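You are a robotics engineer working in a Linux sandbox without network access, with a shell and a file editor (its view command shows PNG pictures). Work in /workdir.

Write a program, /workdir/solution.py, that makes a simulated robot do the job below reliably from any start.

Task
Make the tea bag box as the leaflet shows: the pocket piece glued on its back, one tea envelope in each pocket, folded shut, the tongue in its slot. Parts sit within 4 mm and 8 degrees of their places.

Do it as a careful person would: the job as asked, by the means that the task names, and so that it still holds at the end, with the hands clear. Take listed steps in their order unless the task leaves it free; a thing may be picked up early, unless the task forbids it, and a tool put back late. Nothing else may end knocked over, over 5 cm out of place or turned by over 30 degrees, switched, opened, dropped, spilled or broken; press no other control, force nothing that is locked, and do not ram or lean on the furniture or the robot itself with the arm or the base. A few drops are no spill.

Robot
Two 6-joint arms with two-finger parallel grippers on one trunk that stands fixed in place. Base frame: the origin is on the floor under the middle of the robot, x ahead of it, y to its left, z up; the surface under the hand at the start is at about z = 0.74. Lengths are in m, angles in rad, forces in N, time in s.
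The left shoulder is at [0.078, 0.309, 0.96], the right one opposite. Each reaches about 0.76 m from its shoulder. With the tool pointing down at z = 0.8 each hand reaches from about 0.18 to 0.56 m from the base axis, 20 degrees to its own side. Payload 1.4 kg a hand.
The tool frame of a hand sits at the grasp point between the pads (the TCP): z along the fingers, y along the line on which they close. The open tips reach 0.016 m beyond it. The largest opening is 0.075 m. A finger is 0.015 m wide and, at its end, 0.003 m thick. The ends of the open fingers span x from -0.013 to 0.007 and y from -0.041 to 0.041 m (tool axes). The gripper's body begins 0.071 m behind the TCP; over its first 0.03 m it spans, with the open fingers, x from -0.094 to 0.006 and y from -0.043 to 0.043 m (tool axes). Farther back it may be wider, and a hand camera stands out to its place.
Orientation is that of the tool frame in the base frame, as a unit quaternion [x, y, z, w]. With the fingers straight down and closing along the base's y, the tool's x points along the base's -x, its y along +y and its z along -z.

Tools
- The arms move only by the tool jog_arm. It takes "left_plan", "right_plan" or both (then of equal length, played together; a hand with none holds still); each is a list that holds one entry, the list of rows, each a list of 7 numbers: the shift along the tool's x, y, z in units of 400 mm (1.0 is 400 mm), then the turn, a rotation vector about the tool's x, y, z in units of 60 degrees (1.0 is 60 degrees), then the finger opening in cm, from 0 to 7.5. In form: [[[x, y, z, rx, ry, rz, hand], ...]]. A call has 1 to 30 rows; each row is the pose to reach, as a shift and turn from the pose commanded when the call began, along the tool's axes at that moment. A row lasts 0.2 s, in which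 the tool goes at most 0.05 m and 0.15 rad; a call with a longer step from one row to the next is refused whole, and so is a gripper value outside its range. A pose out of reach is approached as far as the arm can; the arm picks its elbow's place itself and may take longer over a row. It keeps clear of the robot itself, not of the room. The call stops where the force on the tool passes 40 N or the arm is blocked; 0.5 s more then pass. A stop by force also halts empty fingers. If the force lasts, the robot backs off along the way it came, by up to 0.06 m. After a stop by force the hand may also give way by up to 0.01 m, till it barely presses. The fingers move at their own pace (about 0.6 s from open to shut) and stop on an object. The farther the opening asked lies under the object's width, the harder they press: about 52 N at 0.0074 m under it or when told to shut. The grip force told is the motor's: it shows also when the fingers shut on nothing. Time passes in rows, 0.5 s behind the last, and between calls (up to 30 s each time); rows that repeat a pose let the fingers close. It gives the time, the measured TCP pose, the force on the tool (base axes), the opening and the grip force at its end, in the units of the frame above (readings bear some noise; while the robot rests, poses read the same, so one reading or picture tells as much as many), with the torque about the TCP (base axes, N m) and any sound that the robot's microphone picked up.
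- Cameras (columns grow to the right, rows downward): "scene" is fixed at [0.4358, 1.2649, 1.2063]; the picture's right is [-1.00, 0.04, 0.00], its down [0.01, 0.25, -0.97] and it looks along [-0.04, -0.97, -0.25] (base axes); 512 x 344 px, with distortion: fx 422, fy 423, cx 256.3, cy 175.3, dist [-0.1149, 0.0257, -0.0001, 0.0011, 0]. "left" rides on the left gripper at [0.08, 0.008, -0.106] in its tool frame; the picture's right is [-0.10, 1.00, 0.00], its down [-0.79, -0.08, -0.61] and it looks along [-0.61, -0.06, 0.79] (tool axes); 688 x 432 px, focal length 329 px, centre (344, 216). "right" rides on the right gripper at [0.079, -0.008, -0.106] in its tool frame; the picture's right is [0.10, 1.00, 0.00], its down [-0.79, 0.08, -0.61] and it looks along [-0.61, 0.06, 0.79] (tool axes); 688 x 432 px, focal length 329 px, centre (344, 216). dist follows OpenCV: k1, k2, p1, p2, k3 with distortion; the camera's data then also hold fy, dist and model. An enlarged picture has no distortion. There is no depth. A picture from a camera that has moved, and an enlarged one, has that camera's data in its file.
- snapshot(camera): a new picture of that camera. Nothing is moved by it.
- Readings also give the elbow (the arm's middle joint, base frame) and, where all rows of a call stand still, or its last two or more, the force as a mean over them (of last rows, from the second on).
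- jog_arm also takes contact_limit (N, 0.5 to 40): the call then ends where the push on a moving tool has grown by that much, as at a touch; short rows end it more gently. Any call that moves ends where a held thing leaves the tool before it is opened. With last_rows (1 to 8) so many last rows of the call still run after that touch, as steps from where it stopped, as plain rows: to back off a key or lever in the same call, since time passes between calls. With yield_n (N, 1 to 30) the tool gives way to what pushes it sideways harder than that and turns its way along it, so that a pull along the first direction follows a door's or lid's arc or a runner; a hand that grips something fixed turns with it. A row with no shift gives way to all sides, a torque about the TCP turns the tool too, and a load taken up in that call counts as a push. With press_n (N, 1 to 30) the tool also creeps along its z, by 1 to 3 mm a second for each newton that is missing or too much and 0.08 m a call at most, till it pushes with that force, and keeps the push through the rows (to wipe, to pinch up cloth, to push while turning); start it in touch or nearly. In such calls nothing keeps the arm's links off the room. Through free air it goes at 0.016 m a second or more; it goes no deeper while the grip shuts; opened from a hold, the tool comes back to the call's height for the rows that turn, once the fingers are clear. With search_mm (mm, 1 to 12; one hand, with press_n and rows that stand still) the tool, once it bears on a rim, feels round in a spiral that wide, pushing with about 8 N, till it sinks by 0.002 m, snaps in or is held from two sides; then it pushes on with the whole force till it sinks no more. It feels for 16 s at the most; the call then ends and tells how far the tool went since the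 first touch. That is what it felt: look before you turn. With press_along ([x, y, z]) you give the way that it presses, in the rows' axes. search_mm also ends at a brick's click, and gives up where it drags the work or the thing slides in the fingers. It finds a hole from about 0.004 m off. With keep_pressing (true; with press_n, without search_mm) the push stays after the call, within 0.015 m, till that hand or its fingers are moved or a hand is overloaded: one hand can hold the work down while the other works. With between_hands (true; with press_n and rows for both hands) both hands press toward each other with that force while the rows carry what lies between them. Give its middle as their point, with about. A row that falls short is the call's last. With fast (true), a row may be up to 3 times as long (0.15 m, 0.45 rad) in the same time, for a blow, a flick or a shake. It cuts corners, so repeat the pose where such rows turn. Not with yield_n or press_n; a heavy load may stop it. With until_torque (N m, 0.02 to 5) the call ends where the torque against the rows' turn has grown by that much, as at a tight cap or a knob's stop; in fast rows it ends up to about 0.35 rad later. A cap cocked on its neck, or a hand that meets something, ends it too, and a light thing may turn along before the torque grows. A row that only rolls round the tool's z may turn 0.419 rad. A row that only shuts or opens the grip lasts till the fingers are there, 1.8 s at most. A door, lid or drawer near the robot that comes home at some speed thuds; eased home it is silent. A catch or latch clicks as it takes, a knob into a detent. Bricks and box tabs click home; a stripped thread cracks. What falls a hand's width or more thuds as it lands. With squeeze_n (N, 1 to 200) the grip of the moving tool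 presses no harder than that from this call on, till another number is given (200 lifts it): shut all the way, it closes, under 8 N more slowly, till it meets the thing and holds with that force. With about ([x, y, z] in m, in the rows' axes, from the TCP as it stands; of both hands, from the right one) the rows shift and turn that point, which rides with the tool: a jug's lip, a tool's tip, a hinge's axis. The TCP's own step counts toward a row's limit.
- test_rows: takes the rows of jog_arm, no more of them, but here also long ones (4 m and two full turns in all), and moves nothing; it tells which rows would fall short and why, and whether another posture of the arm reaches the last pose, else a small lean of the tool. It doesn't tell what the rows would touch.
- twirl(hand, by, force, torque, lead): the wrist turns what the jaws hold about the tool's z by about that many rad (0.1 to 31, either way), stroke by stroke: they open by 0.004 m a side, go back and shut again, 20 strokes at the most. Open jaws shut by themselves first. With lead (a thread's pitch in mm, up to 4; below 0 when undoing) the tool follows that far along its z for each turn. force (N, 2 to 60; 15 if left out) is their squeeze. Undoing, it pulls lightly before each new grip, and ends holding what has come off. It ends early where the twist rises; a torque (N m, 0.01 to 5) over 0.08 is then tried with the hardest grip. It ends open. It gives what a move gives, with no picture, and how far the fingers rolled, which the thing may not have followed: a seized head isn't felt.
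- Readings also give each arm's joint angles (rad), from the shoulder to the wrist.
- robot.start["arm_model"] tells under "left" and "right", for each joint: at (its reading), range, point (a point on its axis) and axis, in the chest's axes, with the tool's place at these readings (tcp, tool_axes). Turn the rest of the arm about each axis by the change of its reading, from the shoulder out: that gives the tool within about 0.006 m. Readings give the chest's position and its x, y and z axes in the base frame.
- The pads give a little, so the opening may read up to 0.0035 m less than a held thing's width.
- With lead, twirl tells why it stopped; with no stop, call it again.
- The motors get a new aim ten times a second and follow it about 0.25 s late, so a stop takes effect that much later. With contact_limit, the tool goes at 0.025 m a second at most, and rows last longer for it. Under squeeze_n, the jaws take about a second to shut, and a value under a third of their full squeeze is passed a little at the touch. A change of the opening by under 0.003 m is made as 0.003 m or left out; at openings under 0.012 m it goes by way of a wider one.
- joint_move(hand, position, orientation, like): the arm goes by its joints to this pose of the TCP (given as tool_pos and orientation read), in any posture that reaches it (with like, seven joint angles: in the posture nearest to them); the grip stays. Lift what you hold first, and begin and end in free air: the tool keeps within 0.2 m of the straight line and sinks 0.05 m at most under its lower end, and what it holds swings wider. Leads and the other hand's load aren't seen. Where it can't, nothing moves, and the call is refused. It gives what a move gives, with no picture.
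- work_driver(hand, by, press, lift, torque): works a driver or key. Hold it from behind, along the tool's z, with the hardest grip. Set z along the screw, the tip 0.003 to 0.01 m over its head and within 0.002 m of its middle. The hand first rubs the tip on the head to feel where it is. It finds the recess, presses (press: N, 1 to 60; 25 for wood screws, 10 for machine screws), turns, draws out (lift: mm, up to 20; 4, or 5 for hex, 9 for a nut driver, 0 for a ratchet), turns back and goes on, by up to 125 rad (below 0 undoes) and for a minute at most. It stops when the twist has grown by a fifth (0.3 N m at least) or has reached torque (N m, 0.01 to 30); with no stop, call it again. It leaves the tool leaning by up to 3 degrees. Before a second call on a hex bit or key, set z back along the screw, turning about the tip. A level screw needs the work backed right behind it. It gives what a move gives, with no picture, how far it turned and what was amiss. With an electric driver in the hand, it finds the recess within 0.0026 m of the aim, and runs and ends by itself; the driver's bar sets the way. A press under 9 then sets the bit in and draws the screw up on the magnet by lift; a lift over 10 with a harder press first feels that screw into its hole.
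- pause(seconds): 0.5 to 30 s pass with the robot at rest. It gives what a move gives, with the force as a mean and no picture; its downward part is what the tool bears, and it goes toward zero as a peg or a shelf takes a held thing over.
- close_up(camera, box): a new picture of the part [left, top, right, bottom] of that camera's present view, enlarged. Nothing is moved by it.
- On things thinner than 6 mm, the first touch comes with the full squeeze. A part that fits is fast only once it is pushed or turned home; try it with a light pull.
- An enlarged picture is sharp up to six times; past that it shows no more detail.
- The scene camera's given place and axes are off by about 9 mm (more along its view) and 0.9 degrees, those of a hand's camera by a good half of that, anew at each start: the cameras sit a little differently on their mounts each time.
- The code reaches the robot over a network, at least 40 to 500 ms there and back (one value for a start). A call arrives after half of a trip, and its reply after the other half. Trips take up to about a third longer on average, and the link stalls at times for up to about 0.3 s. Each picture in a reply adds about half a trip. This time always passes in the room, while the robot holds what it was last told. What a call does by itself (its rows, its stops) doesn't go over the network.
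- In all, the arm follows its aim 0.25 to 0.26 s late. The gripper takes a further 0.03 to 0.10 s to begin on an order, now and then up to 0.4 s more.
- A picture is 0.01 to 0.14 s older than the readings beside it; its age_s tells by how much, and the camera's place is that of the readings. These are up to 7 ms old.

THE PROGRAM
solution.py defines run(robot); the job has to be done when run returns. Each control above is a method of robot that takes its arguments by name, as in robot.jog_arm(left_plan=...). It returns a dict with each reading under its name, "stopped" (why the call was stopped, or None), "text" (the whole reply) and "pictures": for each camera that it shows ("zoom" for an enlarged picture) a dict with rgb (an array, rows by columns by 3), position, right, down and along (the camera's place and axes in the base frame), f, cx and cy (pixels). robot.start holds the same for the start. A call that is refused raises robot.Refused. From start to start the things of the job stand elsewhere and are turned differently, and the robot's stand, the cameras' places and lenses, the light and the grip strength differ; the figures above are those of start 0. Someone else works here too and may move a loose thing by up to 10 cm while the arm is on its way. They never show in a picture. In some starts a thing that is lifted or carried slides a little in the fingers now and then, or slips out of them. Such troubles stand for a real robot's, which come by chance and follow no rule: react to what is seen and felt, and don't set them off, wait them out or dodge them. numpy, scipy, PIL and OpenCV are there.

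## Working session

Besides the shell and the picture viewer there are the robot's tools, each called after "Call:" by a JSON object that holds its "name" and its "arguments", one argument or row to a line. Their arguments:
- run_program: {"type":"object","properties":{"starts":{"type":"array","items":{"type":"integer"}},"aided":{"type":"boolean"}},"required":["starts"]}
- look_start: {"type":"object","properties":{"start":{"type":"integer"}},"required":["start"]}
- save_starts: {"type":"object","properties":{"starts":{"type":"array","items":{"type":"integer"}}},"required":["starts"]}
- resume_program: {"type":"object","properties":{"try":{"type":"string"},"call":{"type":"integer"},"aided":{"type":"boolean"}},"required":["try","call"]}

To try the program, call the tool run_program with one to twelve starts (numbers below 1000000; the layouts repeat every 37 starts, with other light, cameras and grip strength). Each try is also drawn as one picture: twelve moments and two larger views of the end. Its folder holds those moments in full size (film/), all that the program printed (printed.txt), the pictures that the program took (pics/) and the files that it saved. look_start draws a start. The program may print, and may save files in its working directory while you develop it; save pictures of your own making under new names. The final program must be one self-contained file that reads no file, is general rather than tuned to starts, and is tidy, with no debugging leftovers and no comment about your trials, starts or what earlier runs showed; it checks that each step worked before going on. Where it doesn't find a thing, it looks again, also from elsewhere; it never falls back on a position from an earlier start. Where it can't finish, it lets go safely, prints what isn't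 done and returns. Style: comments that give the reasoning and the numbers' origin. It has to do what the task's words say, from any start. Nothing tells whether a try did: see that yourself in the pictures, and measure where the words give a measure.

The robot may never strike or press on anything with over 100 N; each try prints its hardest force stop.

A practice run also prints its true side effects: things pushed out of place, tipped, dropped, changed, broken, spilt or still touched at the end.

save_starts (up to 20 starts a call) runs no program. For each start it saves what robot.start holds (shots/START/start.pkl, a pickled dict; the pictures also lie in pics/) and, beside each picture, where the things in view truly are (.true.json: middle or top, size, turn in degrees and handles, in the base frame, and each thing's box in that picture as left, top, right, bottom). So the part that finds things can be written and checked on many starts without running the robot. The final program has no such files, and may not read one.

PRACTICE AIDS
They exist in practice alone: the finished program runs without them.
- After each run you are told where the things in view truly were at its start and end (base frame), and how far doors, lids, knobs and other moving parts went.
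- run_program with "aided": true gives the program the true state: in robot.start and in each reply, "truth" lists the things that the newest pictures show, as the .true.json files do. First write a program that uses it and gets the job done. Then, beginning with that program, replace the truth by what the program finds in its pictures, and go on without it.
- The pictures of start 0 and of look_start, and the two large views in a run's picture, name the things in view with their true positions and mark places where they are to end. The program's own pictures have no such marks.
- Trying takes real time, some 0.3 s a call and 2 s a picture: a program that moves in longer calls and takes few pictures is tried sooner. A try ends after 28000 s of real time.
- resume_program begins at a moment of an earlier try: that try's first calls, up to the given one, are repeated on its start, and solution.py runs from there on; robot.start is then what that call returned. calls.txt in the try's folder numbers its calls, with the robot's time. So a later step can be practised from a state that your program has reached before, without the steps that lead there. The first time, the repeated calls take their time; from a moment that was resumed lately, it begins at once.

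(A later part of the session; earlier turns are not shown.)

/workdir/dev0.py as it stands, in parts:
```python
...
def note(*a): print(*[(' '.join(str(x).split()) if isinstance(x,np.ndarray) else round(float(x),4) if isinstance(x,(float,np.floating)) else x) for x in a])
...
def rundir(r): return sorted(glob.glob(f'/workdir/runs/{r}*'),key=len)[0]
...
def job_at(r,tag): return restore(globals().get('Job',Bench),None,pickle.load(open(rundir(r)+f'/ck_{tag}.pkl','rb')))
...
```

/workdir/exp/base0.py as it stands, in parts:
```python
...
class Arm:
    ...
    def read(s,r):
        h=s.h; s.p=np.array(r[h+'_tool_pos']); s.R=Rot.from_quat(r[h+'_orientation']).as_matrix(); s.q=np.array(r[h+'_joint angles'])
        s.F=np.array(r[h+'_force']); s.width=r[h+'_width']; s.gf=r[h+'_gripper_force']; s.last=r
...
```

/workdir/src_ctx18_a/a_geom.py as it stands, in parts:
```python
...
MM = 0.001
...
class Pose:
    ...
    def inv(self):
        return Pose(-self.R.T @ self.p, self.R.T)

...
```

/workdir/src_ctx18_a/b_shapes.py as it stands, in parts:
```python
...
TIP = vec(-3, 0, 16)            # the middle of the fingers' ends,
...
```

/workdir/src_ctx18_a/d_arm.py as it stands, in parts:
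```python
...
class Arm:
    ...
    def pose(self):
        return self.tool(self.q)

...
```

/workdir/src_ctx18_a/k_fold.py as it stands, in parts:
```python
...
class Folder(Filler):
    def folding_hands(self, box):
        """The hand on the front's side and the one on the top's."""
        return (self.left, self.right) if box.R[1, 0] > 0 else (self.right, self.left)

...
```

Call:
{"name": "resume_program", "arguments": {
  "try": "102_start54",
  "call": 1006,
  "aided": true
}}

```text
start 54: the program ran to its end; ended at 1225 s after 126 calls; force stops 0; side effects: cozy front is still touched; picture: runs/103_start54/film.png
truly, at the start (base frame, m): tea bag box middle [0.406, 0.016, 0.741], turned 3.0 degrees; pleated pocket piece middle [0.347, 0.267, 0.792], turned -91.0 degrees; tea envelope middle [0.516, -0.241, 0.782], turned -88.0 degrees; tea envelope middle [0.336, -0.246, 0.782], turned -88.0 degrees; tea envelope middle [0.426, -0.244, 0.782], turned -88.0 degrees; sachet board middle [0.426, -0.244, 0.753], turned -88.0 degrees; tea bag box front middle [0.412, -0.112, 0.741], turned to 0.0 degrees (shut 90.0, open 0.0); tea bag box bottom middle [0.409, -0.049, 0.741], turned to 0.0 degrees (shut 90.0, open 0.0); craft glue middle [0.49, 0.265, 0.814], turned -91.0 degrees; glue board middle [0.405, 0.266, 0.765], turned -91.0 degrees; tea bag box tongue middle [0.401, 0.136, 0.741], turned to 0.0 degrees (shut 90.0, open 0.0); tea bag box top middle [0.403, 0.082, 0.741], turned to 0.0 degrees (shut 90.0, open 0.0); tea bag box flap middle [0.402, 0.117, 0.741], turned to 0.0 degrees (shut 90.0, open 0.0); tea towel middle [0.626, 0.567, 0.761], its own corners [[0.507, 0.638, 0.747], [0.507, 0.482, 0.759], [0.743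, 0.496, 0.747], [0.743, 0.637, 0.747]], 32% lying open; linen tray middle [0.625, 0.565, 0.76], turned -90.0 degrees; leaflet middle [0.774, -0.086, 0.873], turned -90.0 degrees
truly, at the end (base frame, m): tea bag box middle [0.388, 0.001, 0.741], turned -161.0 degrees; pleated pocket piece middle [0.388, 0.001, 0.759], turned -162.0 degrees; tea envelope middle [0.384, 0.009, 0.763], turned -162.0 degrees; tea bag box front middle [0.388, 0.002, 0.778], turned to 90.1 degrees (shut 90.0, open 0.0); tea bag box bottom middle [0.373, 0.044, 0.76], turned to 90.6 degrees (shut 90.0, open 0.0); tea bag box tongue middle [0.393, -0.014, 0.775], turned to 82.0 degrees (shut 90.0, open 0.0); tea bag box flap middle [0.398, -0.029, 0.78], turned to 93.2 degrees (shut 90.0, open 0.0); tea bag box top middle [0.403, -0.043, 0.761], turned to 89.2 degrees (shut 90.0, open 0.0); glue board middle [0.405, 0.266, 0.765], turned -91.0 degrees; sachet board middle [0.426, -0.244, 0.753], turned -88.0 degrees; craft glue middle [0.491, 0.265, 0.814], turned -90.0 degrees; leaflet middle [0.774, -0.086, 0.873], turned -90.0 degrees
truly, parts that move: tea bag box front turns from 90 (shut) to 0 (open) degrees: 0 at the start, 0 to 91.4 on the way, 90.1 at the end; tea bag box bottom turns from 90 (shut) to 0 (open) degrees: 0 at the start, 0 to 90.7 on the way, 90.6 at the end; tea bag box tongue turns from 90 (shut) to 0 (open) degrees: 0 at the start, 0 to 164.8 on the way, 82 at the end; tea bag box top turns from 90 (shut) to 0 (open) degrees: 0 at the start, 0 to 92.2 on the way, 89.2 at the end; tea bag box flap turns from 90 (shut) to 0 (open) degrees: 0 at the start, -0.9 to 93.2 on the way, 93.2 at the end
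```

```bash
cd /workdir && ./o 103 400 | head -3; grep -v "profile\|  slot" runs/103_start54/out.txt | sed -e 's/box=[^/]*\/[^/]*\/0//' -e 's/front=[^ ]*//; s/bottom=[^ ]*//; s/^#\([0-9]*\) t[0-9]* */\1 /' | cut -c1-130 | tail -48
```

```text
/workdir/runs/103_start54
#1011 t1153   slot [0.94 0.97] [1.43 0.1 2.11] -0.1693
#1018 t1159   front at [-11.1 -0.17 -0.57] [2.1 1.8 7.2]
1038 [38.57 5.14] 21.5  tongue=95.0 flap=5.4   top=35.3 [ 4.1 -0.2 -1. ]
1040 [47.14 5.29] 21.5  tongue=95.0 flap=5.5   top=44.6 [ 3.4 -1.4 -0.7]
1042 [55.71 5.43] 21.5  tongue=95.0 flap=5.5   top=53.5 [ 2. -0.6 -1.2]
1044 [64.29 5.57] 21.5  tongue=95.0 flap=5.4   top=63.1 [ 4.8 -0.6 -2.1]
1046 [72.86 5.71] 21.5  tongue=95.0 flap=5.1   top=72.6 [-1.2 -0.9 0.8]
1048 [81.43 5.86] 21.5  tongue=95.0 flap=5.0   top=81.8 [ 0.2 0.2 -1.9]
1050 [90. 6.] 21.5  tongue=95.0 flap=4.9   top=91.5 [ 3.4 -0.4 -0.7]
1052 [93. 15.] 21.5  flap=22.2 tongue=95.0   top=92.2 [ 4. -0.4 -0.4]
1054 [92.8 24. ] 21.5  flap=33.2 tongue=95.0   top=92.2 [-1.6 -1. 0.1]
1056 [92.6 33. ] 21.5  flap=43.5 tongue=95.0   top=92.2 [ 0. -1.5 -1. ]
1058 [92.4 42. ] 21.5  flap=51.9 tongue=95.0   top=92.2 [ 3. 0.2 -0.3]
1060 [92.2 51. ] 21.5  flap=59.4 tongue=95.0   top=92.2 [-0.7 -0.4 1.1]
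1062 [92. 60.] 21.5  flap=66.4 tongue=95.0   top=92.2 [3.5 1.6 0.4]
1064 go [-9.41 -2.07 13.53] 0.0139 flap=76.7 tongue=95.1   top=87.4
1066 go [-8.23 -4.8 13.51] 0.0139 flap=75.0 tongue=95.1   top=89.5
1068 go [-6.24 -8.49 13.59] 0.0139 flap=70.7 tongue=95.1   top=92.2
1070 go [ -5.07 -10.63 13.98] 0.0139 flap=72.0 tongue=95.1   top=92.2
1072 go [ -4.79 -10.91 13.73] 0.0139 flap=71.4 tongue=95.1   top=92.2
1074 go [ -4.55 -11.46 13.3 ] 0.0139 flap=72.6 tongue=95.1   top=92.2
1076 go [ -3.87 -11.29 12.58] 0.0139 flap=72.3 tongue=95.1   top=92.2
1078 go [ -3.51 -11.41 11.7 ] 0.0139 flap=74.5 tongue=95.2   top=92.2
1080 go [ -3.64 -10.95 11.22] 0.0139 flap=74.7 tongue=95.3   top=92.1
1082 go [ -3.88 -10.76 11.85] 0.0139 tongue=95.3 flap=71.5   top=91.7
1084 go [ -3.15 -11.21 11.13] 0.0139 tongue=95.3 flap=73.1   top=92.2
1086 go [ -3.27 -11.4 11.01] 0.0139 tongue=95.3 flap=72.9   top=92.2
1088 go [ -2.86 -11.11 10.12] 0.0139 tongue=95.3 flap=72.4   top=92.2
1090 go [ -2.95 -11.1 10.24] 0.0139 tongue=95.3 flap=70.8   top=92.2
1092 go [ -3.38 -11.01 9.68] 0.0139 tongue=95.3 flap=72.3   top=91.7
1094 go [ -2.98 -10.97 10.06] 0.0139 tongue=95.3 flap=70.3   top=91.7
1096 go [ -3.38 -10.65 9.13] 0.0139 tongue=95.3 flap=72.9   top=91.6
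1098 go [ -3.93 -10.81 9.21] 0.0139 tongue=95.3 flap=72.0   top=90.7
1100 go [ -4.36 -10.74 8.78] 0.0139 tongue=95.3 flap=73.1   top=90.1
1104 tuck -11.5 9 [-11. -10.49 9.04] gap 0.1  tongue=95.3 flap=73.1   top=90.2 [-2.4 -2.1 1. ]
1106 go [ -4.64 -10.79 8.87] 0.0139 tongue=95.3 flap=73.1   top=90.2
1108 go [ -6.34 -10.69 8.31] 0.0139 tongue=95.3 flap=75.4   top=87.3
1111 tuck -12.7981 9 [-13. -10.54 8.64] gap 2.1  tongue=95.3 flap=75.4   top=87.4 [-3.2 -2. 1. ]
1113 go [ -5.49 -10.62 5.98] 0.0139 tongue=92.8 flap=84.0   top=86.5
1114 !! ['heard: click']
1115 go [ -4.71 -10.8 3.4 ] 0.0139 tongue=82.0 flap=93.1   top=87.0
1117 go [ -5.79 -11. 3.18] 0.0139 tongue=82.0 flap=93.1   top=87.0
1120 tuck -11.1954 5.4 [-12.36 -10.26 3.5 ] gap 2.4  tongue=82.0 flap=93.2   top=87.0 [1.3 1.6 1.6]
1122 go [ -4.81 -10.15 2.84] 0.0139 tongue=82.0 flap=93.2   top=87.1
1124 go [ -4.3 -10.3 2.23] 0.0139 flap=93.2 tongue=82.0   top=88.6
1126 go [ -4.2 -10.43 1.73] 0.0139 flap=93.2 tongue=82.0   top=89.2
1128 go [ -4.05 -10.27 1.43] 0.0139 flap=93.2 tongue=82.0   top=89.2
1130 go [ -4.02 -10.18 1.03] 0.0139 flap=93.2 tongue=82.0   top=89.2
1132 go [-3.8 -9.39 37.55] 0.0139   tongue=82.0 flap=93.2 top=89.2
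1132 end cpu 2.8445
```

```bash
cd /workdir && cat dev0.py | head -60; cat t92.py
```

```text
# offline helpers
import pickle,json,glob,sys,os
OFFLINE=1
for f in sorted(glob.glob('/workdir/src/[a-y]_*.py')): exec(compile(open(f).read(),f,'exec'),globals())
_cwd=os.getcwd(); os.chdir('/tmp'); exec(open('/workdir/devkit.py').read()); os.chdir(_cwd)
def note(*a): print(*[(' '.join(str(x).split()) if isinstance(x,np.ndarray) else round(float(x),4) if isinstance(x,(float,np.floating)) else x) for x in a])
class Fake:
    def __init__(s,st): s.start=st
def truth(s):
    T={}
    for f in glob.glob(f'/workdir/shots/{s}/pics/*.true.json'):
        d=json.load(open(f)); d=d['things'] if isinstance(d,dict) else d
        for t in d: T[t['name']+str(np.round(t['centre'][0],2)) if 'envelope' in t['name'] else t['name']]=t
    return T
def pic(f):
    c=json.load(open(f[:-4]+'.json')); c['rgb']=cv2.imread(f)[...,::-1].copy(); return c
def rundir(r): return sorted(glob.glob(f'/workdir/runs/{r}*'),key=len)[0]
def views(r,only=None):
    "call number -> View, with the arm as it was then"
    d=rundir(r); lg=pickle.load(open(d+'/log.pkl','rb')); out={}
    files=sorted((f for f in glob.glob(d+'/pics/*.png') if f.endswith(('left.png','right.png','zoom.png')) and '/000_' not in f),key=lambda f:int(os.path.basename(f).split('_')[0]))
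    poss=np.array([json.load(open(f[:-4]+'.json'))['position'] for f in files]); k=0; last=None
    for v in lg['views']:
        d=np.linalg.norm(poss-v['pos'],axis=1); d[:k]+=1e-6; k=int(np.argmin(d)); f=files[k]; k+=1
        def make(v=v,f=f,whole=None):
            a=Arm.__new__(Arm); a.chain=Chain(lg['model'],v['hand']); vars(a).update(dec(v["arm"])); w=View(a,pic(f),whole); w.truth=v['truth']; w.file=f; return w
        if not v.get('zoom'): last=make
        if only and v['n'] not in only: continue
        out[v['n']]=make(whole=last() if v.get('zoom') else None)
    return out
def job_at(r,tag): return restore(globals().get('Job',Bench),None,pickle.load(open(rundir(r)+f'/ck_{tag}.pkl','rb')))
def draw(view,shape,points,img=None,col=(0,255,255)):
    img=view.rgb.copy() if img is None else img
    for p in view.outline(shape,points,view.camera)[2]: cv2.circle(img,tuple(np.round(p).astype(int)),0,col,-1)
    return img
def show(imgs,cols=2,scale=1):
    imgs=[cv2.resize(i,None,fx=scale,fy=scale,interpolation=cv2.INTER_AREA if scale<1 else cv2.INTER_CUBIC) for i in imgs]
    while len(imgs)%cols: imgs.append(imgs[0]*0)
    cv2.imwrite('/tmp/m.png',np.vstack([np.hstack(imgs[i:i+cols]) for i in range(0,len(imgs),cols)])[...,::-1])
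def fake(s):
    "a job whose things are where they truly are at start s"
    st=pickle.load(open(f'/workdir/shots/{s}/start.pkl','rb')); T=truth(s); job=Job(Fake(st))
    def P(t,z,R=np.eye(3),d=0): return Pose((*t['centre'][:2],z),about(Z,t['yaw']+d)@R)
    job.put('box',P(T['tea bag box'],.7415,d=-90))
    g=T['glue board']; G=P(g,.74,d=90); r=T['sachet board']; K=P(r,.74,d=90)
    job.put('piece',G@Pose(vec(-57.6+18,0,52.5),about(Z,180)@UPRIGHT)); job.put('bottle',Pose(G@vec(85,0,20)))
    for n,u in(('green',90),('purple',0),('yellow',-90)): job.put(n,K@Pose(vec(u,0,42),about(Z,180)@UPRIGHT))
    job.note_boards(); job.edge=(G.p[0]+K.p[0])/2-.205; return job
exec(open('/workdir/dev0.py').read())
r=sys.argv[1]; lg=pickle.load(open(rundir(r)+'/log.pkl','rb')); last=None
for v in lg['views']:
    T=v['truth']; T=T['things'] if isinstance(T,dict) else T
    b=[(t['centre'],t['yaw']) for t in T or [] if t['name']==sys.argv[2]]
    if b and b!=last: print(v['n'],b); last=b
```

```bash
cd /workdir && cat src/c_eyes.py
```

```text
# ------------------------------------------------------------------------------------------------
# Seeing. Each thing is told from the table by a ratio of colours, which shadows and exposure leave
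# alone, and is located by fitting its model's outline to the edges of that ratio.
# ------------------------------------------------------------------------------------------------
# A colour is log(R/G), log(B/G) and -log(G), less the table's. In the first two, card lies near
# (0.14, 0.23) and up to (0.6, 0.1) in its own shade, the envelopes near (-0.6, -0.1), (0, -0.6) and
# (0.1, 0.7), and white near (-0.3, 0.3). For each tint: weights that give 1 about halfway from the
# table, and bounds on the first two.
TINTS = {"card": ((3.7, 3.7, 0), (-0.03, -1), (2, 0.45)), "green": ((-3, 0, 0), (-2, -0.45), (0, 0.15)),
         "yellow": ((0, -3.3, 0), (-0.3, -2), (0.2, 0)), "purple": ((0, 2.4, 0), (-0.08, 0.47), (0.45, 2)),
         "white": ((-2.7, 2.7, 0), (-2, 0.1), (-0.1, 1)), "pale": ((-1.2, 5.5, 0), (-2, 0.1), (0, 1)),
         "dark": ((0, 0, 1.1), (-2, -2), (2, 2))}
TINTS["face"] = TINTS["card"]       # but its edges are sought where it darkens: the card's cut edges are nearly black


class View:
    """A hand camera's picture with the joint readings and the finger opening that go with it. An enlarged
    picture takes the table's colour from the whole one."""

    def __init__(self, arm, picture, whole=None):
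        self.arm, self.q, self.opening = arm, arm.q, arm.width
        self.rgb = np.asarray(picture["rgb"])
        # Pixel centres are whole numbers here; the camera's data count from the picture's corner.
        self.f, self.centre = picture["f"], np.array([picture["cx"], picture["cy"]]) - 0.5
        self.hidden, self.zoom = np.zeros(self.rgb.shape[:2], np.uint8), self.f / whole.f if whole else 1
        for part in (finger_points(1, self.opening), finger_points(-1, self.opening), HAND_BODY):
            self.hide(part, arm.mount(), 2)
        smooth = cv2.GaussianBlur(self.rgb.astype(np.float32), (0, 0), 0.7) + 8
        logs = np.log(np.dstack([smooth[..., ::2], np.ones_like(self.hidden)]) / smooth[..., 1:2])
        # The table is what lies near (0.28, -0.34).
        wood = logs[(np.abs(logs[..., :2] - (0.32, -0.36)) < (0.12, 0.15)).all(2) & (self.hidden == 0)]
        self.wood = whole.wood if whole else np.median(wood, 0) if len(wood) > 5000 else np.float32((0.28, -0.34, -4.8))
        self.colours = logs - self.wood
        # The same differences without the logarithm: where two colours blur, these mix evenly.
        self.linear = (np.exp(self.colours) - 1) * smooth[..., 1:2]
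        self.colours *= 1 + np.clip(smooth[..., 1:2] - 125, 0, 60) / 100        # bright parts are paler

    @property
    def camera(self):
        return self.arm.camera(self.q)

    def hide(self, points, camera=None, margin=0):
        """Leave out what lies behind the convex body with these corners, and a margin (px) round it."""
        camera = camera or self.camera
        points = points[(camera.inv() @ points)[:, 2] > 0.005]
        if len(points) > 2:
            corners = np.clip(self.pixels(points, camera), -20000, 20000).astype(np.int32)
            cv2.fillConvexPoly(self.hidden, cv2.convexHull(corners), 1)
            cv2.polylines(self.hidden, [cv2.convexHull(corners)], True, 1, round(2 * margin * self.zoom) + 1)

    def pixels(self, points, camera=None):
        d = (camera or self.camera).inv() @ points
        return self.centre + self.f * d[..., :2] / np.maximum(d[..., 2:], 0.002)

    def rays(self, pixels):
        d = (np.asarray(pixels, float) - self.centre) / self.f
        return np.concatenate([d, np.ones_like(d[..., :1])], -1) @ self.camera.R.T

    def on_level(self, pixels, z):
        """Where the lines of sight through these pixels meet a height."""
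        rays, eye = self.rays(pixels), self.camera.p
        return eye + rays * (z - eye[2]) / np.minimum(rays[..., 2:], -0.02)

    def tint(self, colour):
        return self.colours @ np.float32(TINTS[colour][0])

    def mask(self, colour):
        _, low, high = TINTS[colour]
        within = ((self.colours[..., :2] > low) & (self.colours[..., :2] < high)).all(2)
        within &= (self.rgb.max(2) > 25) | (colour == "dark")
        return ((self.tint(colour) > 1) & within & (self.hidden == 0)).astype(np.uint8)

    def shown(self, points, camera=None):
        """The share of these points that the picture shows, or would show from another place."""
        return np.mean(sample(self.hidden, self.pixels(points, camera), 1) == 0)

    def silhouette(self, shape, points, camera=None, scale=1.0):
        corners = (np.clip(self.pixels(points, camera), -20000, 20000) + 0.5) * scale - 0.5
        corners = np.round(corners * 16).astype(np.int32)
        image = np.zeros([round(n * scale) for n in self.hidden.shape], np.uint8)
        for face in shape.faces:
            cv2.fillConvexPoly(image, corners[face], 1, cv2.LINE_8, 4)
        return image

    def without(self, shape, points, camera=None):
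        """The same view with a thing left out, and 2 px round it."""
        view, margin = copy.copy(self), np.ones((round(4 * self.zoom) + 3,) * 2, np.uint8)
        view.hidden = self.hidden | cv2.dilate(self.silhouette(shape, points, camera), margin)
        return view

    def outline(self, shape, points, camera):
        """Samples of the model's outline, every 3 px: the edges' ends, the share of the way between
        them, the pixels and the outward normals."""
        ends = shape.edges[np.all((camera.inv() @ points)[shape.edges, 2] > 0.02, axis=1)]
        a, b = self.pixels(points, camera)[ends].transpose(1, 0, 2)
        length = np.linalg.norm(b - a, axis=1)
        counts = np.clip(np.round(length / 3), 0, 300).astype(int)
        which = np.repeat(np.arange(len(ends)), counts)
        share = (np.arange(len(which)) - np.repeat(np.cumsum(counts) - counts, counts) + 0.5) / counts[which]
        ends, normals = ends[which], (b - a)[which, ::-1] * (1, -1) / length[which, None]
        pixels = self.pixels(along(points, ends, share), camera)
        keep = sample(self.hidden, pixels, 1) == 0
        ends, share, pixels, normals = ends[keep], share[keep], pixels[keep], normals[keep]
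        # Drawn three times as large, the silhouette tells to half a pixel which edges bound it.
        drawn = self.silhouette(shape, points, camera, 3.0)
        left, right = (sample(drawn, (pixels + s * normals + 0.5) * 3 - 0.5, 1) for s in (0.5, -0.5))
        keep = np.nonzero(left != right)[0]
        keep = keep[np.unique(np.round(pixels[keep] / 2.5), axis=0, return_index=True)[1]]
        return ends[keep], share[keep], pixels[keep], normals[keep] * np.where(left[keep] > 0, -1, 1)[:, None]

    def edges(self, colour, pixels, normals, reach):
        """How far along each normal the colour falls off most steeply; nan where it doesn't."""
        steps = np.arange(-reach - 4, reach + 4.1, 0.5)
        line, rows = pixels[:, None] + steps[:, None] * normals[:, None], np.arange(len(pixels))
        linear = self.linear @ np.float32(TINTS[colour][0]) * np.exp(self.wood[2])
        fall, even = (-2 * gaussian_filter1d(map_coordinates(image, [line[..., 1], line[..., 0]], order=1, mode="nearest"),
                                             1.6, axis=1, order=1)
                      for image in (linear if colour == "face" else np.minimum(self.tint(colour), 2.2), linear))
        fall[cv2.dilate(sample(self.hidden, line, 1), np.ones((1, 7), np.uint8)) > 0] = 0
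        best = 8 + np.argmax((fall * (1 - 0.5 * (steps / (reach + 3)) ** 2))[:, 8:-8], axis=1)
        found = (fall[rows, best] > 0.15) & (fall[rows, best - 1] > 0) & (fall[rows, best + 1] > 0)
        # In the ratios a dark thing seems a pixel smaller all round; the linear colours put that right.
        best += np.argmax(even[rows[:, None], best[:, None] + np.arange(-3, 4)], axis=1) - 3
        a, b, c = (even[rows, best + k] for k in (-1, 0, 1))
        return np.where(found, steps[best] + np.clip(0.25 * (a - c) / np.minimum(a - 2 * b + c, -1e-9), -0.5, 0.5), np.nan)


def fingertips(views):
    """The pixels of the two fingers' apexes (left one first) in pictures taken with one opening. They
    are the topmost points of what is dark in nearly all of them, within 22 px of their given place."""
    red = np.percentile([view.rgb[..., 0] for view in views], 70, axis=0).astype(np.float32)
    red, tips = cv2.GaussianBlur(cv2.resize(red, None, fx=4, fy=4, interpolation=cv2.INTER_CUBIC), (0, 0), 2), []
    for side in (-1, 1):
        guess = views[0].pixels(apex(side, views[0].opening), views[0].arm.given_mount)
        x0, y0 = np.round(4 * (guess - (34, 40))).astype(int)
        patch = red[y0:y0 + 4 * 86, x0:x0 + 4 * 68]
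        dark, light = np.percentile(patch, 2), np.median(patch[:40])
        _, labels, stats, _ = cv2.connectedComponentsWithStats((patch < (dark + light) / 2).astype(np.uint8))
        rooted = [k for k in np.unique(labels[-1]) if k]
        if light < 1.5 * dark or not rooted:
            raise Trouble("the fingertips are not to be made out")
        rows, columns = np.nonzero(labels == max(rooted, key=lambda k: stats[k, cv2.CC_STAT_AREA]))
        top, middle = rows.min(), columns[rows < rows.min() + 6].mean()
        tips.append((np.array([x0 + middle, y0 + top - 0.5]) + 0.5) / 4 - 0.5)
    return np.array(tips)


def apex(side, opening):
    return APEX * (1, side, 1) + Y * side * opening / 2


def along(points, ends, share):
    return points[ends[:, 0]] * (1 - share[:, None]) + points[ends[:, 1]] * share[:, None]


def sample(image, pixels, outside):
    """The image at the nearest pixels."""
    x, y = np.round(pixels).astype(int).T
    inside = (x >= 0) & (y >= 0) & (x < image.shape[1]) & (y < image.shape[0])
    values = np.where(inside, image[np.clip(y, 0, image.shape[0] - 1), np.clip(x, 0, image.shape[1] - 1)], outside)
    return np.ascontiguousarray(values.T.astype(image.dtype))


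def fit(sights, spread, reaches, extra=None, x=None):
    """Fit parameters x (zero at first, with these standard deviations) to outlines in pictures.
    sights lists (view, shape, colour, place), where place(x) gives the shape's points and the
    camera. Edges are sought within each reach (px) in turn. extra(x) may add more residuals.
    Returns x and, for each sight, the share of its outline that has an edge within 1.5 px."""
    spread = np.asarray(spread, float)
    x = np.zeros(len(spread)) if x is None else x
    for reach in reaches:
        matches, totals = [], []
        for view, shape, colour, place in sights:
            ends, share, pixels, normals = view.outline(shape, *place(x))
            offset = view.edges(colour, pixels, normals, reach) if len(ends) else np.zeros(0)
            ok = np.isfinite(offset)
            matches.append((ends[ok], share[ok], pixels[ok] + normals[ok] * offset[ok, None], normals[ok]))
            totals.append(len(ends))

        def misses(x):
            result = []
            for (view, _, _, place), (ends, share, found, normals) in zip(sights, matches):
                points, camera = place(x)
                result.append(np.sum((view.pixels(along(points, ends, share), camera) - found) * normals, 1))
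            return result

        def residuals(x):
            return np.concatenate(misses(x) + [x / spread] + ([extra(x)] if extra else []))

        count, r = sum(len(m[0]) for m in matches), residuals(x)
        slopes = np.array([(residuals(x + step) - r) * 100 for step in np.diag(spread / 100)]).T
        # Least squares on the linear model, reweighted so that stray edges lose their say.
        change, weights = np.zeros(len(x)), np.ones(len(r))
        for scale in np.geomspace(reach, max(0.5, reach / 8), 6):
            weights[:count] = 1 / np.sqrt(1 + ((r + slopes @ change)[:count] / scale) ** 2) / max(1, reach / 4)
            change = np.linalg.lstsq(slopes * weights[:, None], -r * weights, rcond=None)[0]
        x = x + change * spread
    return x, np.array([np.sum(np.abs(m) < 1.5) / max(total, 25) for m, total in zip(misses(x), totals)])


FINE, ROUGH = (5, 3, 2), (18, 12, 8, 5, 3, 2)
# What is left open for a thing on the table: the arm's own error in height and tilt is small.
ON_TABLE = (0.02, 0.02, 0.0008, 0.005, 0.005, 0.3)
UNMOVED = (0.002, 0.002, 0.0015, 0.005, 0.005, 0.03)
ROUGHLY_ON_TABLE = (0.03, 0.03, 0.004, 0.02, 0.02, 0.3)


def locate(views, shape, colour, pose, spread=ON_TABLE, reaches=ROUGH, points=None):
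    """The pose of a rigid thing near the given one, and the share of its outline that fits."""
    points = shape.points if points is None else points
    sights = [(v, shape, colour, lambda x, camera=v.camera: (pose.nudged(x) @ points, camera)) for v in views]
    x, shares = fit(sights, spread, reaches)
    return pose.nudged(x), shares.max()


def locate_box(views, pose, angles, spread, slack, reaches=ROUGH):
    """The same for the box, with the angles of its creases, which may be off by about slack (degrees).
    The share is that of the last view."""
    sights = [(v, BOX, "card", lambda x, camera=v.camera: (pose.nudged(x) @ BOX.folded(angles + x[6:]), camera)) for v in views]
    x, shares = fit(sights, np.r_[spread, slack * np.ones(5)], reaches)
    return pose.nudged(x), angles + x[6:], shares[-1]


def locate_held(view, marks, held):
    """The same for a thing in the view's own hand, in the tool's frame; marks lists (shape, its points,
    colour). Between the pads it can slide along x and z and turn about y: such changes are tried."""
    camera, best = view.arm.mount(), (0.0, held)
    for dx, dz, dr in [(0, 0, 0), (0, 0.012, 0), (0.012, 0, 0), (-0.012, 0, 0), (0, 0, 0.3), (0, 0, -0.3), (0, 0, 0.6), (0, 0, -0.6)]:
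        start = Pose(TIP + (dx, 0, dz), turn(Y * dr)) @ Pose(-TIP) @ held
        sights = [(view, shape, colour, lambda x, points=points: (Pose().nudged(x) @ start @ points, camera))
                  for shape, points, colour in marks]
        x, shares = fit(sights, (0.005, 0.001, 0.005, 0.01, 0.1, 0.01), ROUGH)
        pose, score = Pose().nudged(x) @ start, shares.mean()
        if marks[0][0] is ENVELOPE:         # its label's edge can pass for its own: its colour must not run on
            drawn = cv2.dilate(view.silhouette(ENVELOPE, pose @ ENVELOPE.points, camera), np.ones((5, 5), np.uint8)) > 0
            labels = cv2.connectedComponents(view.mask(marks[0][2]))[1]
            blob = np.isin(labels, labels[drawn]) & (labels > 0)
            score -= 2 * np.sum(blob & ~drawn) / max(blob.sum(), 1)
        best = max(best, (score - 0.05 * (best[0] > 0), pose), key=lambda entry: entry[0])
        if best[0] > 0.75:
            break
    return best[1], best[0]


def visible_edges(view, shape, points):
    """Samples of the shape's edges, every 4 px, that none of its own faces hide: the edges' ends and the share of the way."""
    counts = 1 + (np.linalg.norm(np.diff(view.pixels(points)[shape.edges], axis=1)[:, 0], axis=1) / 4).astype(int)
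    ends, share = np.repeat(shape.edges, counts, 0), np.concatenate([(np.arange(n) + 0.5) / n for n in counts])
    eye, pixels = view.camera.p, view.pixels(along(points, ends, share))
    rays, seen = along(points, ends, share) - eye, sample(view.hidden, pixels, 1) == 0
    for corners in (points[face] - eye for face in shape.faces):
        normal = np.cross(corners[1] - corners[0], corners[2] - corners[0])
        through = np.abs(np.sign(rays @ np.cross(corners, np.roll(corners, -1, 0)).T).sum(1)) == len(corners)
        seen &= ~through | (corners[0] @ normal / (rays @ normal) > 0.9985)      # 0.5 mm at a camera's distance
    keep = np.nonzero(seen)[0][np.unique(np.round(pixels[seen] / 2), axis=0, return_index=True)[1]]
    return ends[keep], share[keep]


def match_piece(view, bare, place, ranges):
    """Before the blank, the piece shows only by the sharp steps in brightness at its edges; shadows are softer.
    Finds the x within +-ranges at which place(x), the piece's points, has the most such steps along its edges,
    and their mean sharpness (0 to 1). The pleats' long edges are easily taken for each other, so they count
    for less, and edges against the table, in the view bare that leaves out the blank, for much more."""
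    points = place(0 * ranges)
    ends, share = visible_edges(view, PIECE, points)
    pixels, tangents = view.pixels(along(points, ends, share)), np.diff(view.pixels(points)[ends], axis=1)[:, 0]
    tangents /= np.linalg.norm(tangents, axis=1, keepdims=True)
    normals = tangents[:, ::-1] * (1, -1)
    line = pixels[:, None] + np.arange(-160, 161)[:, None] / 4 * normals[:, None]       # 40 px each way, in quarters

    def slope(image, blur):
        rows = [map_coordinates(image, (line + t * tangents[:, None]).T[::-1], order=1, mode="nearest").T for t in (-1.5, 0, 1.5)]
        return 4 * np.abs(gaussian_filter1d(np.mean(rows, 0), 4 * blur, axis=1, order=1))

    brightness = np.log(view.rgb.sum(2) + 24.0)
    sharp = np.maximum(slope(brightness, 1) - slope(brightness, 3), 0) * (sample(view.hidden, line, 1) == 0)
    sharp /= sharp + 0.02
    outer = slope(np.clip(view.tint("card"), 0.5, 1.5), 1.5) * (sample(bare.hidden, line, 1) == 0)
    worth = sharp * (1 + 32 * outer) * np.where(np.ptp(PIECE.points[ends, 0], axis=1) > 0.05, 0.4, 1)[:, None]
    shifts = np.array([np.sum((view.pixels(along(place(x), ends, share)) - pixels) * normals, 1) for x in np.diag(ranges)])

    def mean(values, tries):
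        return values[np.arange(len(line)), np.clip(np.round(4 * tries @ shifts).astype(int) + 160, 0, 320)].mean(1)

    best, rng = np.zeros((1, len(ranges))), np.random.default_rng(0)
    for width, count in ((1, 12000), (0.3, 3000), (0.1, 2000), (0.03, 1000)):
        tries = np.r_[best, rng.choice(best, count) + rng.uniform(-width, width, (count, len(ranges)))]
        best = tries[np.argsort(-mean(worth, tries))[:count // 100]]
    return best[0] * ranges, mean(sharp, best[:1])[0]


def unmoved(before, view, region):
    """Whether the fine shading inside a region matches best at the same height in both pictures."""
    logs = [np.log(v.rgb[..., 0].astype(np.float32) + 8) for v in (before, view)]
    a, b = (np.tanh(10 * (cv2.GaussianBlur(g, (0, 0), 1) - cv2.GaussianBlur(g, (0, 0), 3))) for g in logs)
    region = cv2.erode(region & (1 - view.hidden), np.ones((7, 7), np.uint8)) > 0
    match = [np.corrcoef(a[region], np.roll(b, k, 0)[region])[0, 1] for k in range(-8, 9)]
    note("  unmoved", np.argmax(match) - 8, max(match))  # DEV
    return abs(np.argmax(match) - 8) <= 1 and max(match) > 0.5


def search(view, shape, points, mask, stances, turns, allowed):
    """Candidates [(overlap, pose)], best first, for a thing that may be at any allowed place, in one
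    of the stances (poses at the right height) and turned in any way. Each blob of the mask is
    compared with the model's silhouette, in a picture of a quarter the size."""
    camera, scale = view.camera, 0.25
    mask, hidden = (cv2.resize(m.astype(np.float32), None, fx=scale, fy=scale, interpolation=cv2.INTER_AREA) > 0.3
                    for m in (mask, view.hidden))
    count, labels = cv2.connectedComponents(cv2.morphologyEx(mask.astype(np.uint8), cv2.MORPH_CLOSE, np.ones((3, 3), np.uint8)))
    middle, found = (points.min(0) + points.max(0)) / 2, []

    def centre_of(region, z):
        rows, columns = np.nonzero(region)
        return view.on_level((np.array([columns.mean(), rows.mean()]) + 0.5) / scale - 0.5, z)

    for k in range(1, count):
        blob = np.zeros(mask.shape, np.uint8)       # filled, since labels and glue make holes in it
        cv2.fillConvexPoly(blob, cv2.convexHull(cv2.findNonZero((labels == k).astype(np.uint8))), 1)
        blob = (blob > 0) & ~hidden
        for stance in stances if blob.sum() > 15 else []:
            z = (stance @ middle)[2]
            target = centre_of(blob, z)
            for angle in turns if allowed(target) else []:
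                pose = Pose(R=about(Z, angle)) @ stance
                pose = pose.shifted(target - pose @ middle)
                for last in [False] * 4 + [True]:
                    drawn = (view.silhouette(shape, pose @ points, camera, scale) > 0) & ~hidden
                    if not drawn.any():
                        break
                    if last:
                        found.append((np.sum(drawn & (mask | blob)) / np.sum(drawn | blob), pose))
                    else:
                        pose = pose.shifted(target - centre_of(drawn, z))
    return sorted(found, key=lambda entry: -entry[0])
```

```bash
cd /workdir && cat > t109.py <<'E'
exec(open('/workdir/dev0.py').read())
r='102_start54'; lg=pickle.load(open(rundir(r)+'/log.pkl','rb')); job=job_at(r,'over'); arm=job.folding_hands(job.where['box'])[1]
for n,name,kw,rep in lg['log']:
    if 1050<n<1080 and arm.hand+'_tool_pos' in rep:
        arm.note(rep); print(n,name,np.round(job.slot.inv()@arm.pose@TIP/MM,1),round(arm.width*1000,1),arm.force)
E
python3 t109.py; grep -n "tuck\|  slot\|front at" runs/102_start36/out.txt | sed -e 's/box=[^/]*\/[^/]*\/0//' | cut -c1-170
```

```text
1051 jog_arm [-25.5   0.3  23.2] 0.0 [-0.6 -1.  -0.1]
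1052 jog_arm [-21.6  -0.4  22. ] 0.0 [ 2.7 -0.4 -0.5]
1053 jog_arm [-17.8   0.2  19.7] 0.0 [ 3.9  0.2 -0.3]
1054 jog_arm [-15.2   1.2  16.9] 0.0 [ 1.9  0.  -0.2]
1055 jog_arm [-13.7   0.8  15. ] 0.0 [3.5 1.2 0.1]
1056 jog_arm [-12.    0.9  12. ] 0.0 [ 2.1  0.  -0.5]
1057 jog_arm [-9.7 -0.1 14.5] 13.9 [-3.3 -1.9  1.3]
1058 jog_arm [-8.3 -3.3 12.9] 13.9 [-3.1 -2.3  1.8]
1059 jog_arm [-6.7 -8.  12.7] 13.9 [-3.3 -2.   0.5]
1060 jog_arm [ -5.4 -11.1  14.4] 13.9 [-3.1 -1.5  1.4]
1061 jog_arm [ -4.6 -11.3  13.7] 13.9 [-3.6 -2.7  0.7]
1062 jog_arm [ -4.1 -11.6  12.9] 13.9 [-3.9 -2.   1.2]
1063 jog_arm [ -3.7 -11.6  11.7] 13.9 [-1.6 -0.4  1.2]
1064 jog_arm [ -3.9 -11.6  12.5] 13.9 [-3.2 -2.4  0.6]
1065 jog_arm [ -3.1 -11.3  11. ] 13.9 [0.1 0.2 0.2]
1066 jog_arm [ -3.3 -11.1  11.9] 13.9 [-3.4 -2.8  0.9]
1067 jog_arm [ -3.6 -10.7  11.3] 13.9 [-3.  -2.1  0.5]
1068 jog_arm [ -3.3 -10.8  10.7] 13.9 [-3.5 -2.3  0.1]
1069 jog_arm [ -3.2 -10.9  10.5] 13.9 [-2.1 -2.3  0.5]
1070 jog_arm [ -2.9 -11.   10. ] 13.9 [1.3 0.6 1. ]
1071 jog_arm [ -2.8 -10.8   9.6] 13.9 [-2.2 -1.9  0.4]
1072 jog_arm [ -3.2 -10.9  10.1] 13.9 [1.1 0.7 1.1]
1073 jog_arm [ -2.9 -11.    8.6] 13.9 [ 2.7  1.7 -0.5]
1074 jog_arm [ -3.7 -10.9   9. ] 13.9 [ 0.8  0.2 -0.1]
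1075 jog_arm [ -5.1 -11.    9.1] 13.9 [1.9 0.8 0.7]
1076 pause [ -5.  -10.8   8.9] 13.9 [0.9 0.1 1.6]
1079 jog_arm [ -6.  -11.2   9.1] 13.9 [ 0.3 -0.4  1.3]
253:#1054 t1114   slot [0.93 1. ] [0.37 1.55 0.36] -0.4335
254:#1063 t1122   front at [-11.8 0.86 -0.78] [-0.5 -1.6 7.1]
257:#1116 t1169   slot [0.12 0.99] [-0.71 -0.01 0.08] 0.0307
259:#1117 t1169   tuck -11.5 9 [-11.44 -10.67 9.06] gap 0.5  tongue=92.6 flap=74.6 bottom=91.0 front=89.8 top=88.6 [-1.3 -0.8 1.5]
260:#1121 t1172   slot [0.12 0.99] [ 0.11 -0.3 0.08] 0.0088
262:#1122 t1172   tuck -11.2394 5.4 [-11.41 -10.69 5.38] gap 2.3  tongue=92.6 flap=86.3 front=89.8 bottom=91.0 top=87.5 [-1.6 -2.1 0.7]
264:#1126 t1175   slot [0.12 0.93] [0.32 0.09 0.1 ] -0.0175
266:#1127 t1175   tuck -10.1054 5.4 [-10.96 -10.65 4.05] gap 2.0  tongue=92.6 flap=90.4 front=89.8 bottom=91.0 top=87.9 [2.1 1.3 1.2]
267:#1130 t1177   slot [0.12 0.96] [-0.18 0.16 0.09] -0.0474
269:#1131 t1177   tuck -9.9639 5.4 [ -9.78 -11.74 5.15] gap 2.0  tongue=92.6 flap=90.4 front=89.8 bottom=91.0 top=87.9 [-0.7 -0.2 0. ]
270:#1134 t1179   slot [0.12 0.92] [0.15 0.42 0.08] 0.0489
272:#1135 t1179   tuck -8.7832 5.4 [ -9.46 -11.54 5.05] gap 2.1  tongue=92.6 flap=90.4 front=89.8 bottom=91.0 top=87.9 [-0.5 -0.7 0.3]
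273:#1139 t1182   slot [0.12 0.96] [-0.32 0.36 0.07] -0.0107
275:#1140 t1182   tuck -8.3586 5.4 [ -7.46 -11.53 5.33] gap 2.1  tongue=92.6 flap=90.4 front=89.8 bottom=91.0 top=87.9 [-2.8 -1.5 0.9]
276:#1145 t1186   slot [0.08 0.92] [ 0.46 -0.36 0.09] -0.0556
278:#1146 t1186   tuck -6.5639 9 [ -6.97 -10.48 8.96] gap 2.1  tongue=92.6 flap=90.4 front=89.8 bottom=91.0 top=87.9 [ 1. 0.3 -0.7]
279:#1150 t1189   slot [0.08 0.98] [ 0.25 -0.47 0.07] 0.0097
281:#1151 t1189   tuck -5.173 5.4 [ -5.01 -10.31 5.75] gap 2.2  tongue=92.6 front=89.8 flap=90.4 bottom=91.0 top=87.9 [ 0.3 -0.2 0.7]
282:#1155 t1192   slot [0.12 0.93] [-0.5 0.8 0.03] -0.0776
284:#1156 t1192   tuck -3.8104 5.4 [ -1.71 -12.66 5.53] gap 2.2  tongue=92.6 front=89.8 flap=90.4 bottom=91.0 top=87.9 [-1.8 -2.3 1.4]
285:#1160 t1196   slot [0.12 0.96] [ 0.2 -0.2 0.04] 0.0518
287:#1161 t1196   tuck -0.5065 5.4 [ -0.17 -10.66 5.1 ] gap 2.3  front=89.8 tongue=92.6 flap=90.3 bottom=91.0 top=87.9 [ 1. 0.6 -1.1]
288:#1165 t1199   slot [0.12 0.98] [-0.41 0.26 0.02] -0.036
290:#1166 t1199   tuck 1.1302 5.4 [ 1.58 -10.95 5.88] gap 2.1  front=89.8 tongue=92.6 flap=90.3 bottom=91.0 top=87.9 [-1.9 -2. -0.6]
291:#1169 t1201   slot [0.12 0.96] [ 0.09 -0.41 0.02] -0.023
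293:#1170 t1201   tuck 2.6812 5.4 [ 2.35 -11.56 5.62] gap 2.2  front=89.8 tongue=92.6 bottom=91.0 flap=90.3 top=87.9 [-1.8 -1.1 1. ]
294:#1174 t1204   slot [0.12 0.93] [0.09 0.35 0.01] 0.015
296:#1175 t1204   tuck 3.3493 9 [ 3.97 -11.22 9.74] gap 2.2  front=89.8 tongue=92.6 bottom=91.0 flap=90.3 top=87.9 [-0.8 -0.2 0.3]
297:#1181 t1209   slot [0. 0.96] [ 0.11 -0.59 0.01] 0.0589
299:#1182 t1209   tuck 5.8666 5.4 [ 5.07 -9.98 3.99] gap 2.1  front=89.8 tongue=92.6 bottom=91.0 flap=90.3 top=87.9 [ 0.5 0.1 -0.6]
300:#1186 t1211   slot [0.12 0.96] [-0.05 -0.3 0.01] -0.0505
302:#1187 t1211   tuck 6.1683 5.4 [ 6.78 -11.31 5.53] gap 2.1  front=89.8 tongue=92.6 bottom=91.0 flap=90.3 top=87.8 [ 0.4 -0.6 -0.7]
303:#1190 t1214   slot [0.16 0.97] [ 0.18 0.77 -0.03] 0.0082
305:#1191 t1214   tuck 7.8845 5.4 [ 8.35 -11.78 6.25] gap 1.9  front=89.8 tongue=92.6 bottom=91.0 flap=90.3 top=87.8 [ 0.6 -0.5 -1.2]
306:#1196 t1217   slot [0.04 1. ] [-0.23 -0.61 -0.01] -0.0278
308:#1197 t1217   tuck 9.2502 5.4 [ 8.69 -9.23 4.94] gap 2.0  front=89.8 tongue=92.6 bottom=91.0 flap=90.3 top=87.8 [1.3 1.4 0.1]
309:#1200 t1219   slot [0.12 0.98] [-0.45 -0.42 -0.04] -0.0911
311:#1201 t1219   tuck 9.6922 5.4 [ 10.19 -10.65 5.7 ] gap 1.9  front=89.8 tongue=92.6 bottom=91.0 flap=90.3 top=87.8 [-0.3 -1.5 -0.4]
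312:#1207 t1224   slot [0.12 0.98] [ 0.43 0.33 -0.01] 0.0946
314:#1208 t1224   tuck 10.8921 9 [ 9.68 -10.97 9.16] gap 1.9  front=89.8 tongue=92.6 bottom=91.0 flap=90.3 top=87.8 [-0.7 0.4 -0.3]
315:#1213 t1228   slot [0.12 0.98] [-0.08 0.49 -0.07] 0.0356
317:#1214 t1228   tuck 11.2755 5.4 [ 11.68 -11.78 6.4 ] gap 1.9  front=89.8 tongue=92.6 bottom=91.0 flap=90.3 top=87.8 [-0.6 -1. 0.4]
318:#1217 t1230   slot [0.12 0.98] [ 0.28 0.27 -0.06] 0.067
320:#1218 t1230   tuck 12.5774 5.4 [ 12.53 -11.41 5.03] gap 2.0  front=89.8 tongue=92.6 bottom=91.0 flap=90.3 top=87.8 [-0.4 -1.5 1.2]
321:#1222 t1233   slot [0.12 0.95] [-0.67 -0.53 -0.05] -0.0867
323:#1223 t1233   tuck 13.5277 5.4 [ 14.71 -11.08 5.44] gap 2.0  front=89.8 bottom=91.0 tongue=92.6 flap=90.3 top=87.8 [-1.5 -1.2 -0.7]
324:#1228 t1237   slot [0.12 0.95] [ 0.3 0.46 -0.01] -0.0896
326:#1229 t1237   tuck 15.7079 5.4 [ 16.57 -10.54 5.21] gap 2.1  front=89.8 bottom=91.0 tongue=92.6 flap=90.3 top=87.8 [-0.5 -1.3 -0.2]
327:#1233 t1240   slot [0.12 0.98] [-0.42 -0.09 -0.03] 0.0188
329:#1234 t1240   tuck 17.6688 5.4 [ 17.26 -10.99 5.41] gap 2.0  front=89.8 bottom=91.0 tongue=92.6 flap=90.3 top=87.8 [-0.5 -0.6 0. ]
330:#1240 t1245   slot [0.08 0.98] [ 0.68 -0.6 0.02] -0.05
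332:#1241 t1245   tuck 18.0567 9 [16.52 -9.87 9.3 ] gap 2.2  front=89.8 bottom=91.0 tongue=92.6 flap=90.2 top=87.8 [0.6 0.3 0.2]
333:#1246 t1248   slot [0.12 0.96] [-0.03 0.28 -0.03] -0.0197
335:#1247 t1248   tuck 18.4159 5.4 [ 18.32 -11.08 6.53] gap 2.1  front=89.8 bottom=91.0 tongue=92.6 flap=90.2 top=87.8 [-0.8 -1. 1. ]
336:#1250 t1250   slot [0.12 0.96] [ 0.02 0.43 -0.04] 0.0545
338:#1251 t1250   tuck 19.4154 5.4 [ 19.29 -11.37 6.05] gap 2.4  front=89.8 bottom=91.0 tongue=92.6 flap=90.2 top=87.8 [-0.3 -1.2 0.7]
339:#1255 t1253   slot [0.2 1. ] [0.22 0.14 0.03] -0.0739
341:#1256 t1253   tuck 20.6903 5.4 [ 20.47 -11.17 5.11] gap 4.1  front=89.8 bottom=91.0 tongue=90.1 flap=52.8 top=52.6 [ 0.9 0.8 -0.8]
342:#1261 t1257   slot [0.2 0.97] [-0.33 0.16 -0.01] 0.0239
344:#1262 t1257   tuck 23.5691 5.4 [ 24.07 -11.53 4.86] gap 4.1  front=89.8 bottom=91.0 tongue=90.1 flap=52.8 top=52.6 [1.2 1.3 0.7]
345:#1267 t1261   slot [0.2 0.97] [ 1.27 0.66 -0.01] 0.0042
347:#1268 t1261   tuck 27.1716 5.4 [ 24.61 -11.71 4.46] gap 4.1  front=89.8 bottom=91.0 tongue=90.1 flap=52.8 top=52.6 [2.6 0.8 1.9]
348:#1274 t1266   slot [0.16 0.98] [ 0.87 0.21 -0.03] 0.0517
350:#1275 t1266   tuck 27.5088 9 [ 25.81 -11.41 9.78] gap 4.2  front=90.2 bottom=90.6 tongue=90.1 flap=52.8 top=52.6 [-1.7 -4. 0.8]
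351:#1280 t1270   slot [0.2 0.98] [0.77 0.4 0.02] 0.0727
353:#1281 t1270   tuck 28.809 9 [ 26.41 -11.02 10.11] gap 4.1  front=90.5 bottom=90.3 tongue=90.1 flap=52.8 top=52.6 [ 2.1 -1.2 1.1]
354:#1286 t1273   slot [0.2 0.95] [ 0.67 0.17 -0.02] -0.0082
356:#1287 t1273   tuck 29.3104 9 [ 26.47 -11.14 9.73] gap 4.2  front=91.0 bottom=89.8 tongue=90.1 flap=52.8 top=52.6 [-2. -6.2 2.2]
357:#1292 t1277   slot [0.16 0.97] [ 0.47 0.36 -0.05] 0.1334
359:#1293 t1277   tuck 29.4682 9 [ 26.69 -11.23 9.24] gap 4.1  front=91.2 bottom=89.6 tongue=90.1 flap=52.8 top=52.6 [-0.4 -5.3 4.3]
360:#1298 t1280   slot [0.2 0.97] [ 0.3 0.59 -0.02] 0.0656
362:#1299 t1280   tuck 29.5854 9 [ 26.77 -11.07 9.3 ] gap 4.2  front=91.2 bottom=89.5 tongue=90.1 flap=52.8 top=52.6 [ 4.4 -2.1 5. ]
363:#1305 t1285   slot [0.2 0.98] [-0.22 0.32 -0.03] 0.0697
365:#1306 t1285   tuck 29.7748 9 [ 26.76 -11.13 9.2 ] gap 4.2  front=91.2 bottom=89.5 tongue=90.1 flap=52.8 top=52.6 [ 3.6 -0.9 5.8]
366:#1311 t1289   slot [0.2 0.97] [-0.07 0.22 -0.05] -0.0559
368:#1312 t1289   tuck 29.7639 9 [ 26.74 -11.21 8.96] gap 4.1  front=91.2 bottom=89.5 tongue=90.1 flap=52.8 top=52.6 [ 2.8 -1.8 5.3]
371:#1360 t1334   slot [0.12 0.97] [-2.99 -2.27 0.04] 0.3001
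373:#1361 t1334   tuck -11.5 9 [-8.45 -8.74 9.02] gap 4.2  tongue=87.8 flap=85.7 front=90.3 bottom=90.4 top=80.3 [-2.4 -1. 3.1]
374:#1366 t1338   slot [0.2 0.97] [ 0.66 -0.45 0.06] -0.2157
376:#1367 t1338   tuck -5.454 9 [-6.6 -9.77 9.21] gap 4.2  tongue=91.8 flap=83.6 front=90.3 bottom=90.4 top=82.7 [1.4 1.1 2.7]
377:#1372 t1342   slot [0.12 0.98] [-0.98 -0.63 0.05] -0.1147
379:#1373 t1342   tuck -3.5987 9 [ -1.72 -11.64 9.55] gap 3.3  tongue=99.4 front=90.3 flap=79.7 bottom=90.5 top=86.9 [1.7 1.4 4.2]
380:#1376 t1344   slot [0.2 1. ] [0.68 0.56 0.02] -0.0924
382:#1377 t1344   tuck 0.3769 9 [ -0.88 -11.84 9.26] gap 3.3  tongue=104.1 front=90.3 flap=78.8 bottom=90.5 top=88.0 [-1.5 -1.3 3.3]
383:#1383 t1349   slot [0.04 0.96] [-0.44 0.49 0.01] 0.064
385:#1384 t1349   tuck 1.2171 9 [ 2.43 -11.86 8.52] gap 0.1  tongue=124.4 front=90.3 flap=75.9 bottom=90.5 top=92.4 [2.1 0.3 3.6]
386:#1389 t1352   slot [0.04 1. ] [-0.92 -0.47 0.03] 0.0412
388:#1390 t1352   tuck 0.6289 9 [ 2.29 -11.7 8.75] gap 0.0  tongue=124.3 front=90.3 flap=75.9 bottom=90.5 top=92.4 [1.2 0.2 3.6]
389:#1393 t1354   slot [0.08 0.98] [-0.12 0.34 0.03] 0.0105
391:#1394 t1354   tuck 0.4943 9 [ 1.17 -11.36 9.35] gap 0.1  tongue=95.9 front=90.3 flap=76.6 bottom=90.5 top=90.7 [-1. -1.4 0.5]
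392:#1397 t1356   slot [0. 0.98] [-0.7 -1.36 0.06] 0.0313
394:#1398 t1356   tuck -0.63 9 [ -0.2 -10.1 8.71] gap 2.2  tongue=95.9 front=90.3 flap=80.9 bottom=90.5 top=88.0 [ 0.6 1.3 -0.5]
396:#1404 t1361   slot [0.16 1. ] [ 0.84 -0.09 0.04] -0.2491
398:#1405 t1361   tuck 1.6993 5.4 [ 1.18 -11.1 3.56] gap 2.2  front=90.3 tongue=87.3 flap=91.3 bottom=90.5 top=87.5 [ 1.3 1.7 -0.5]
```

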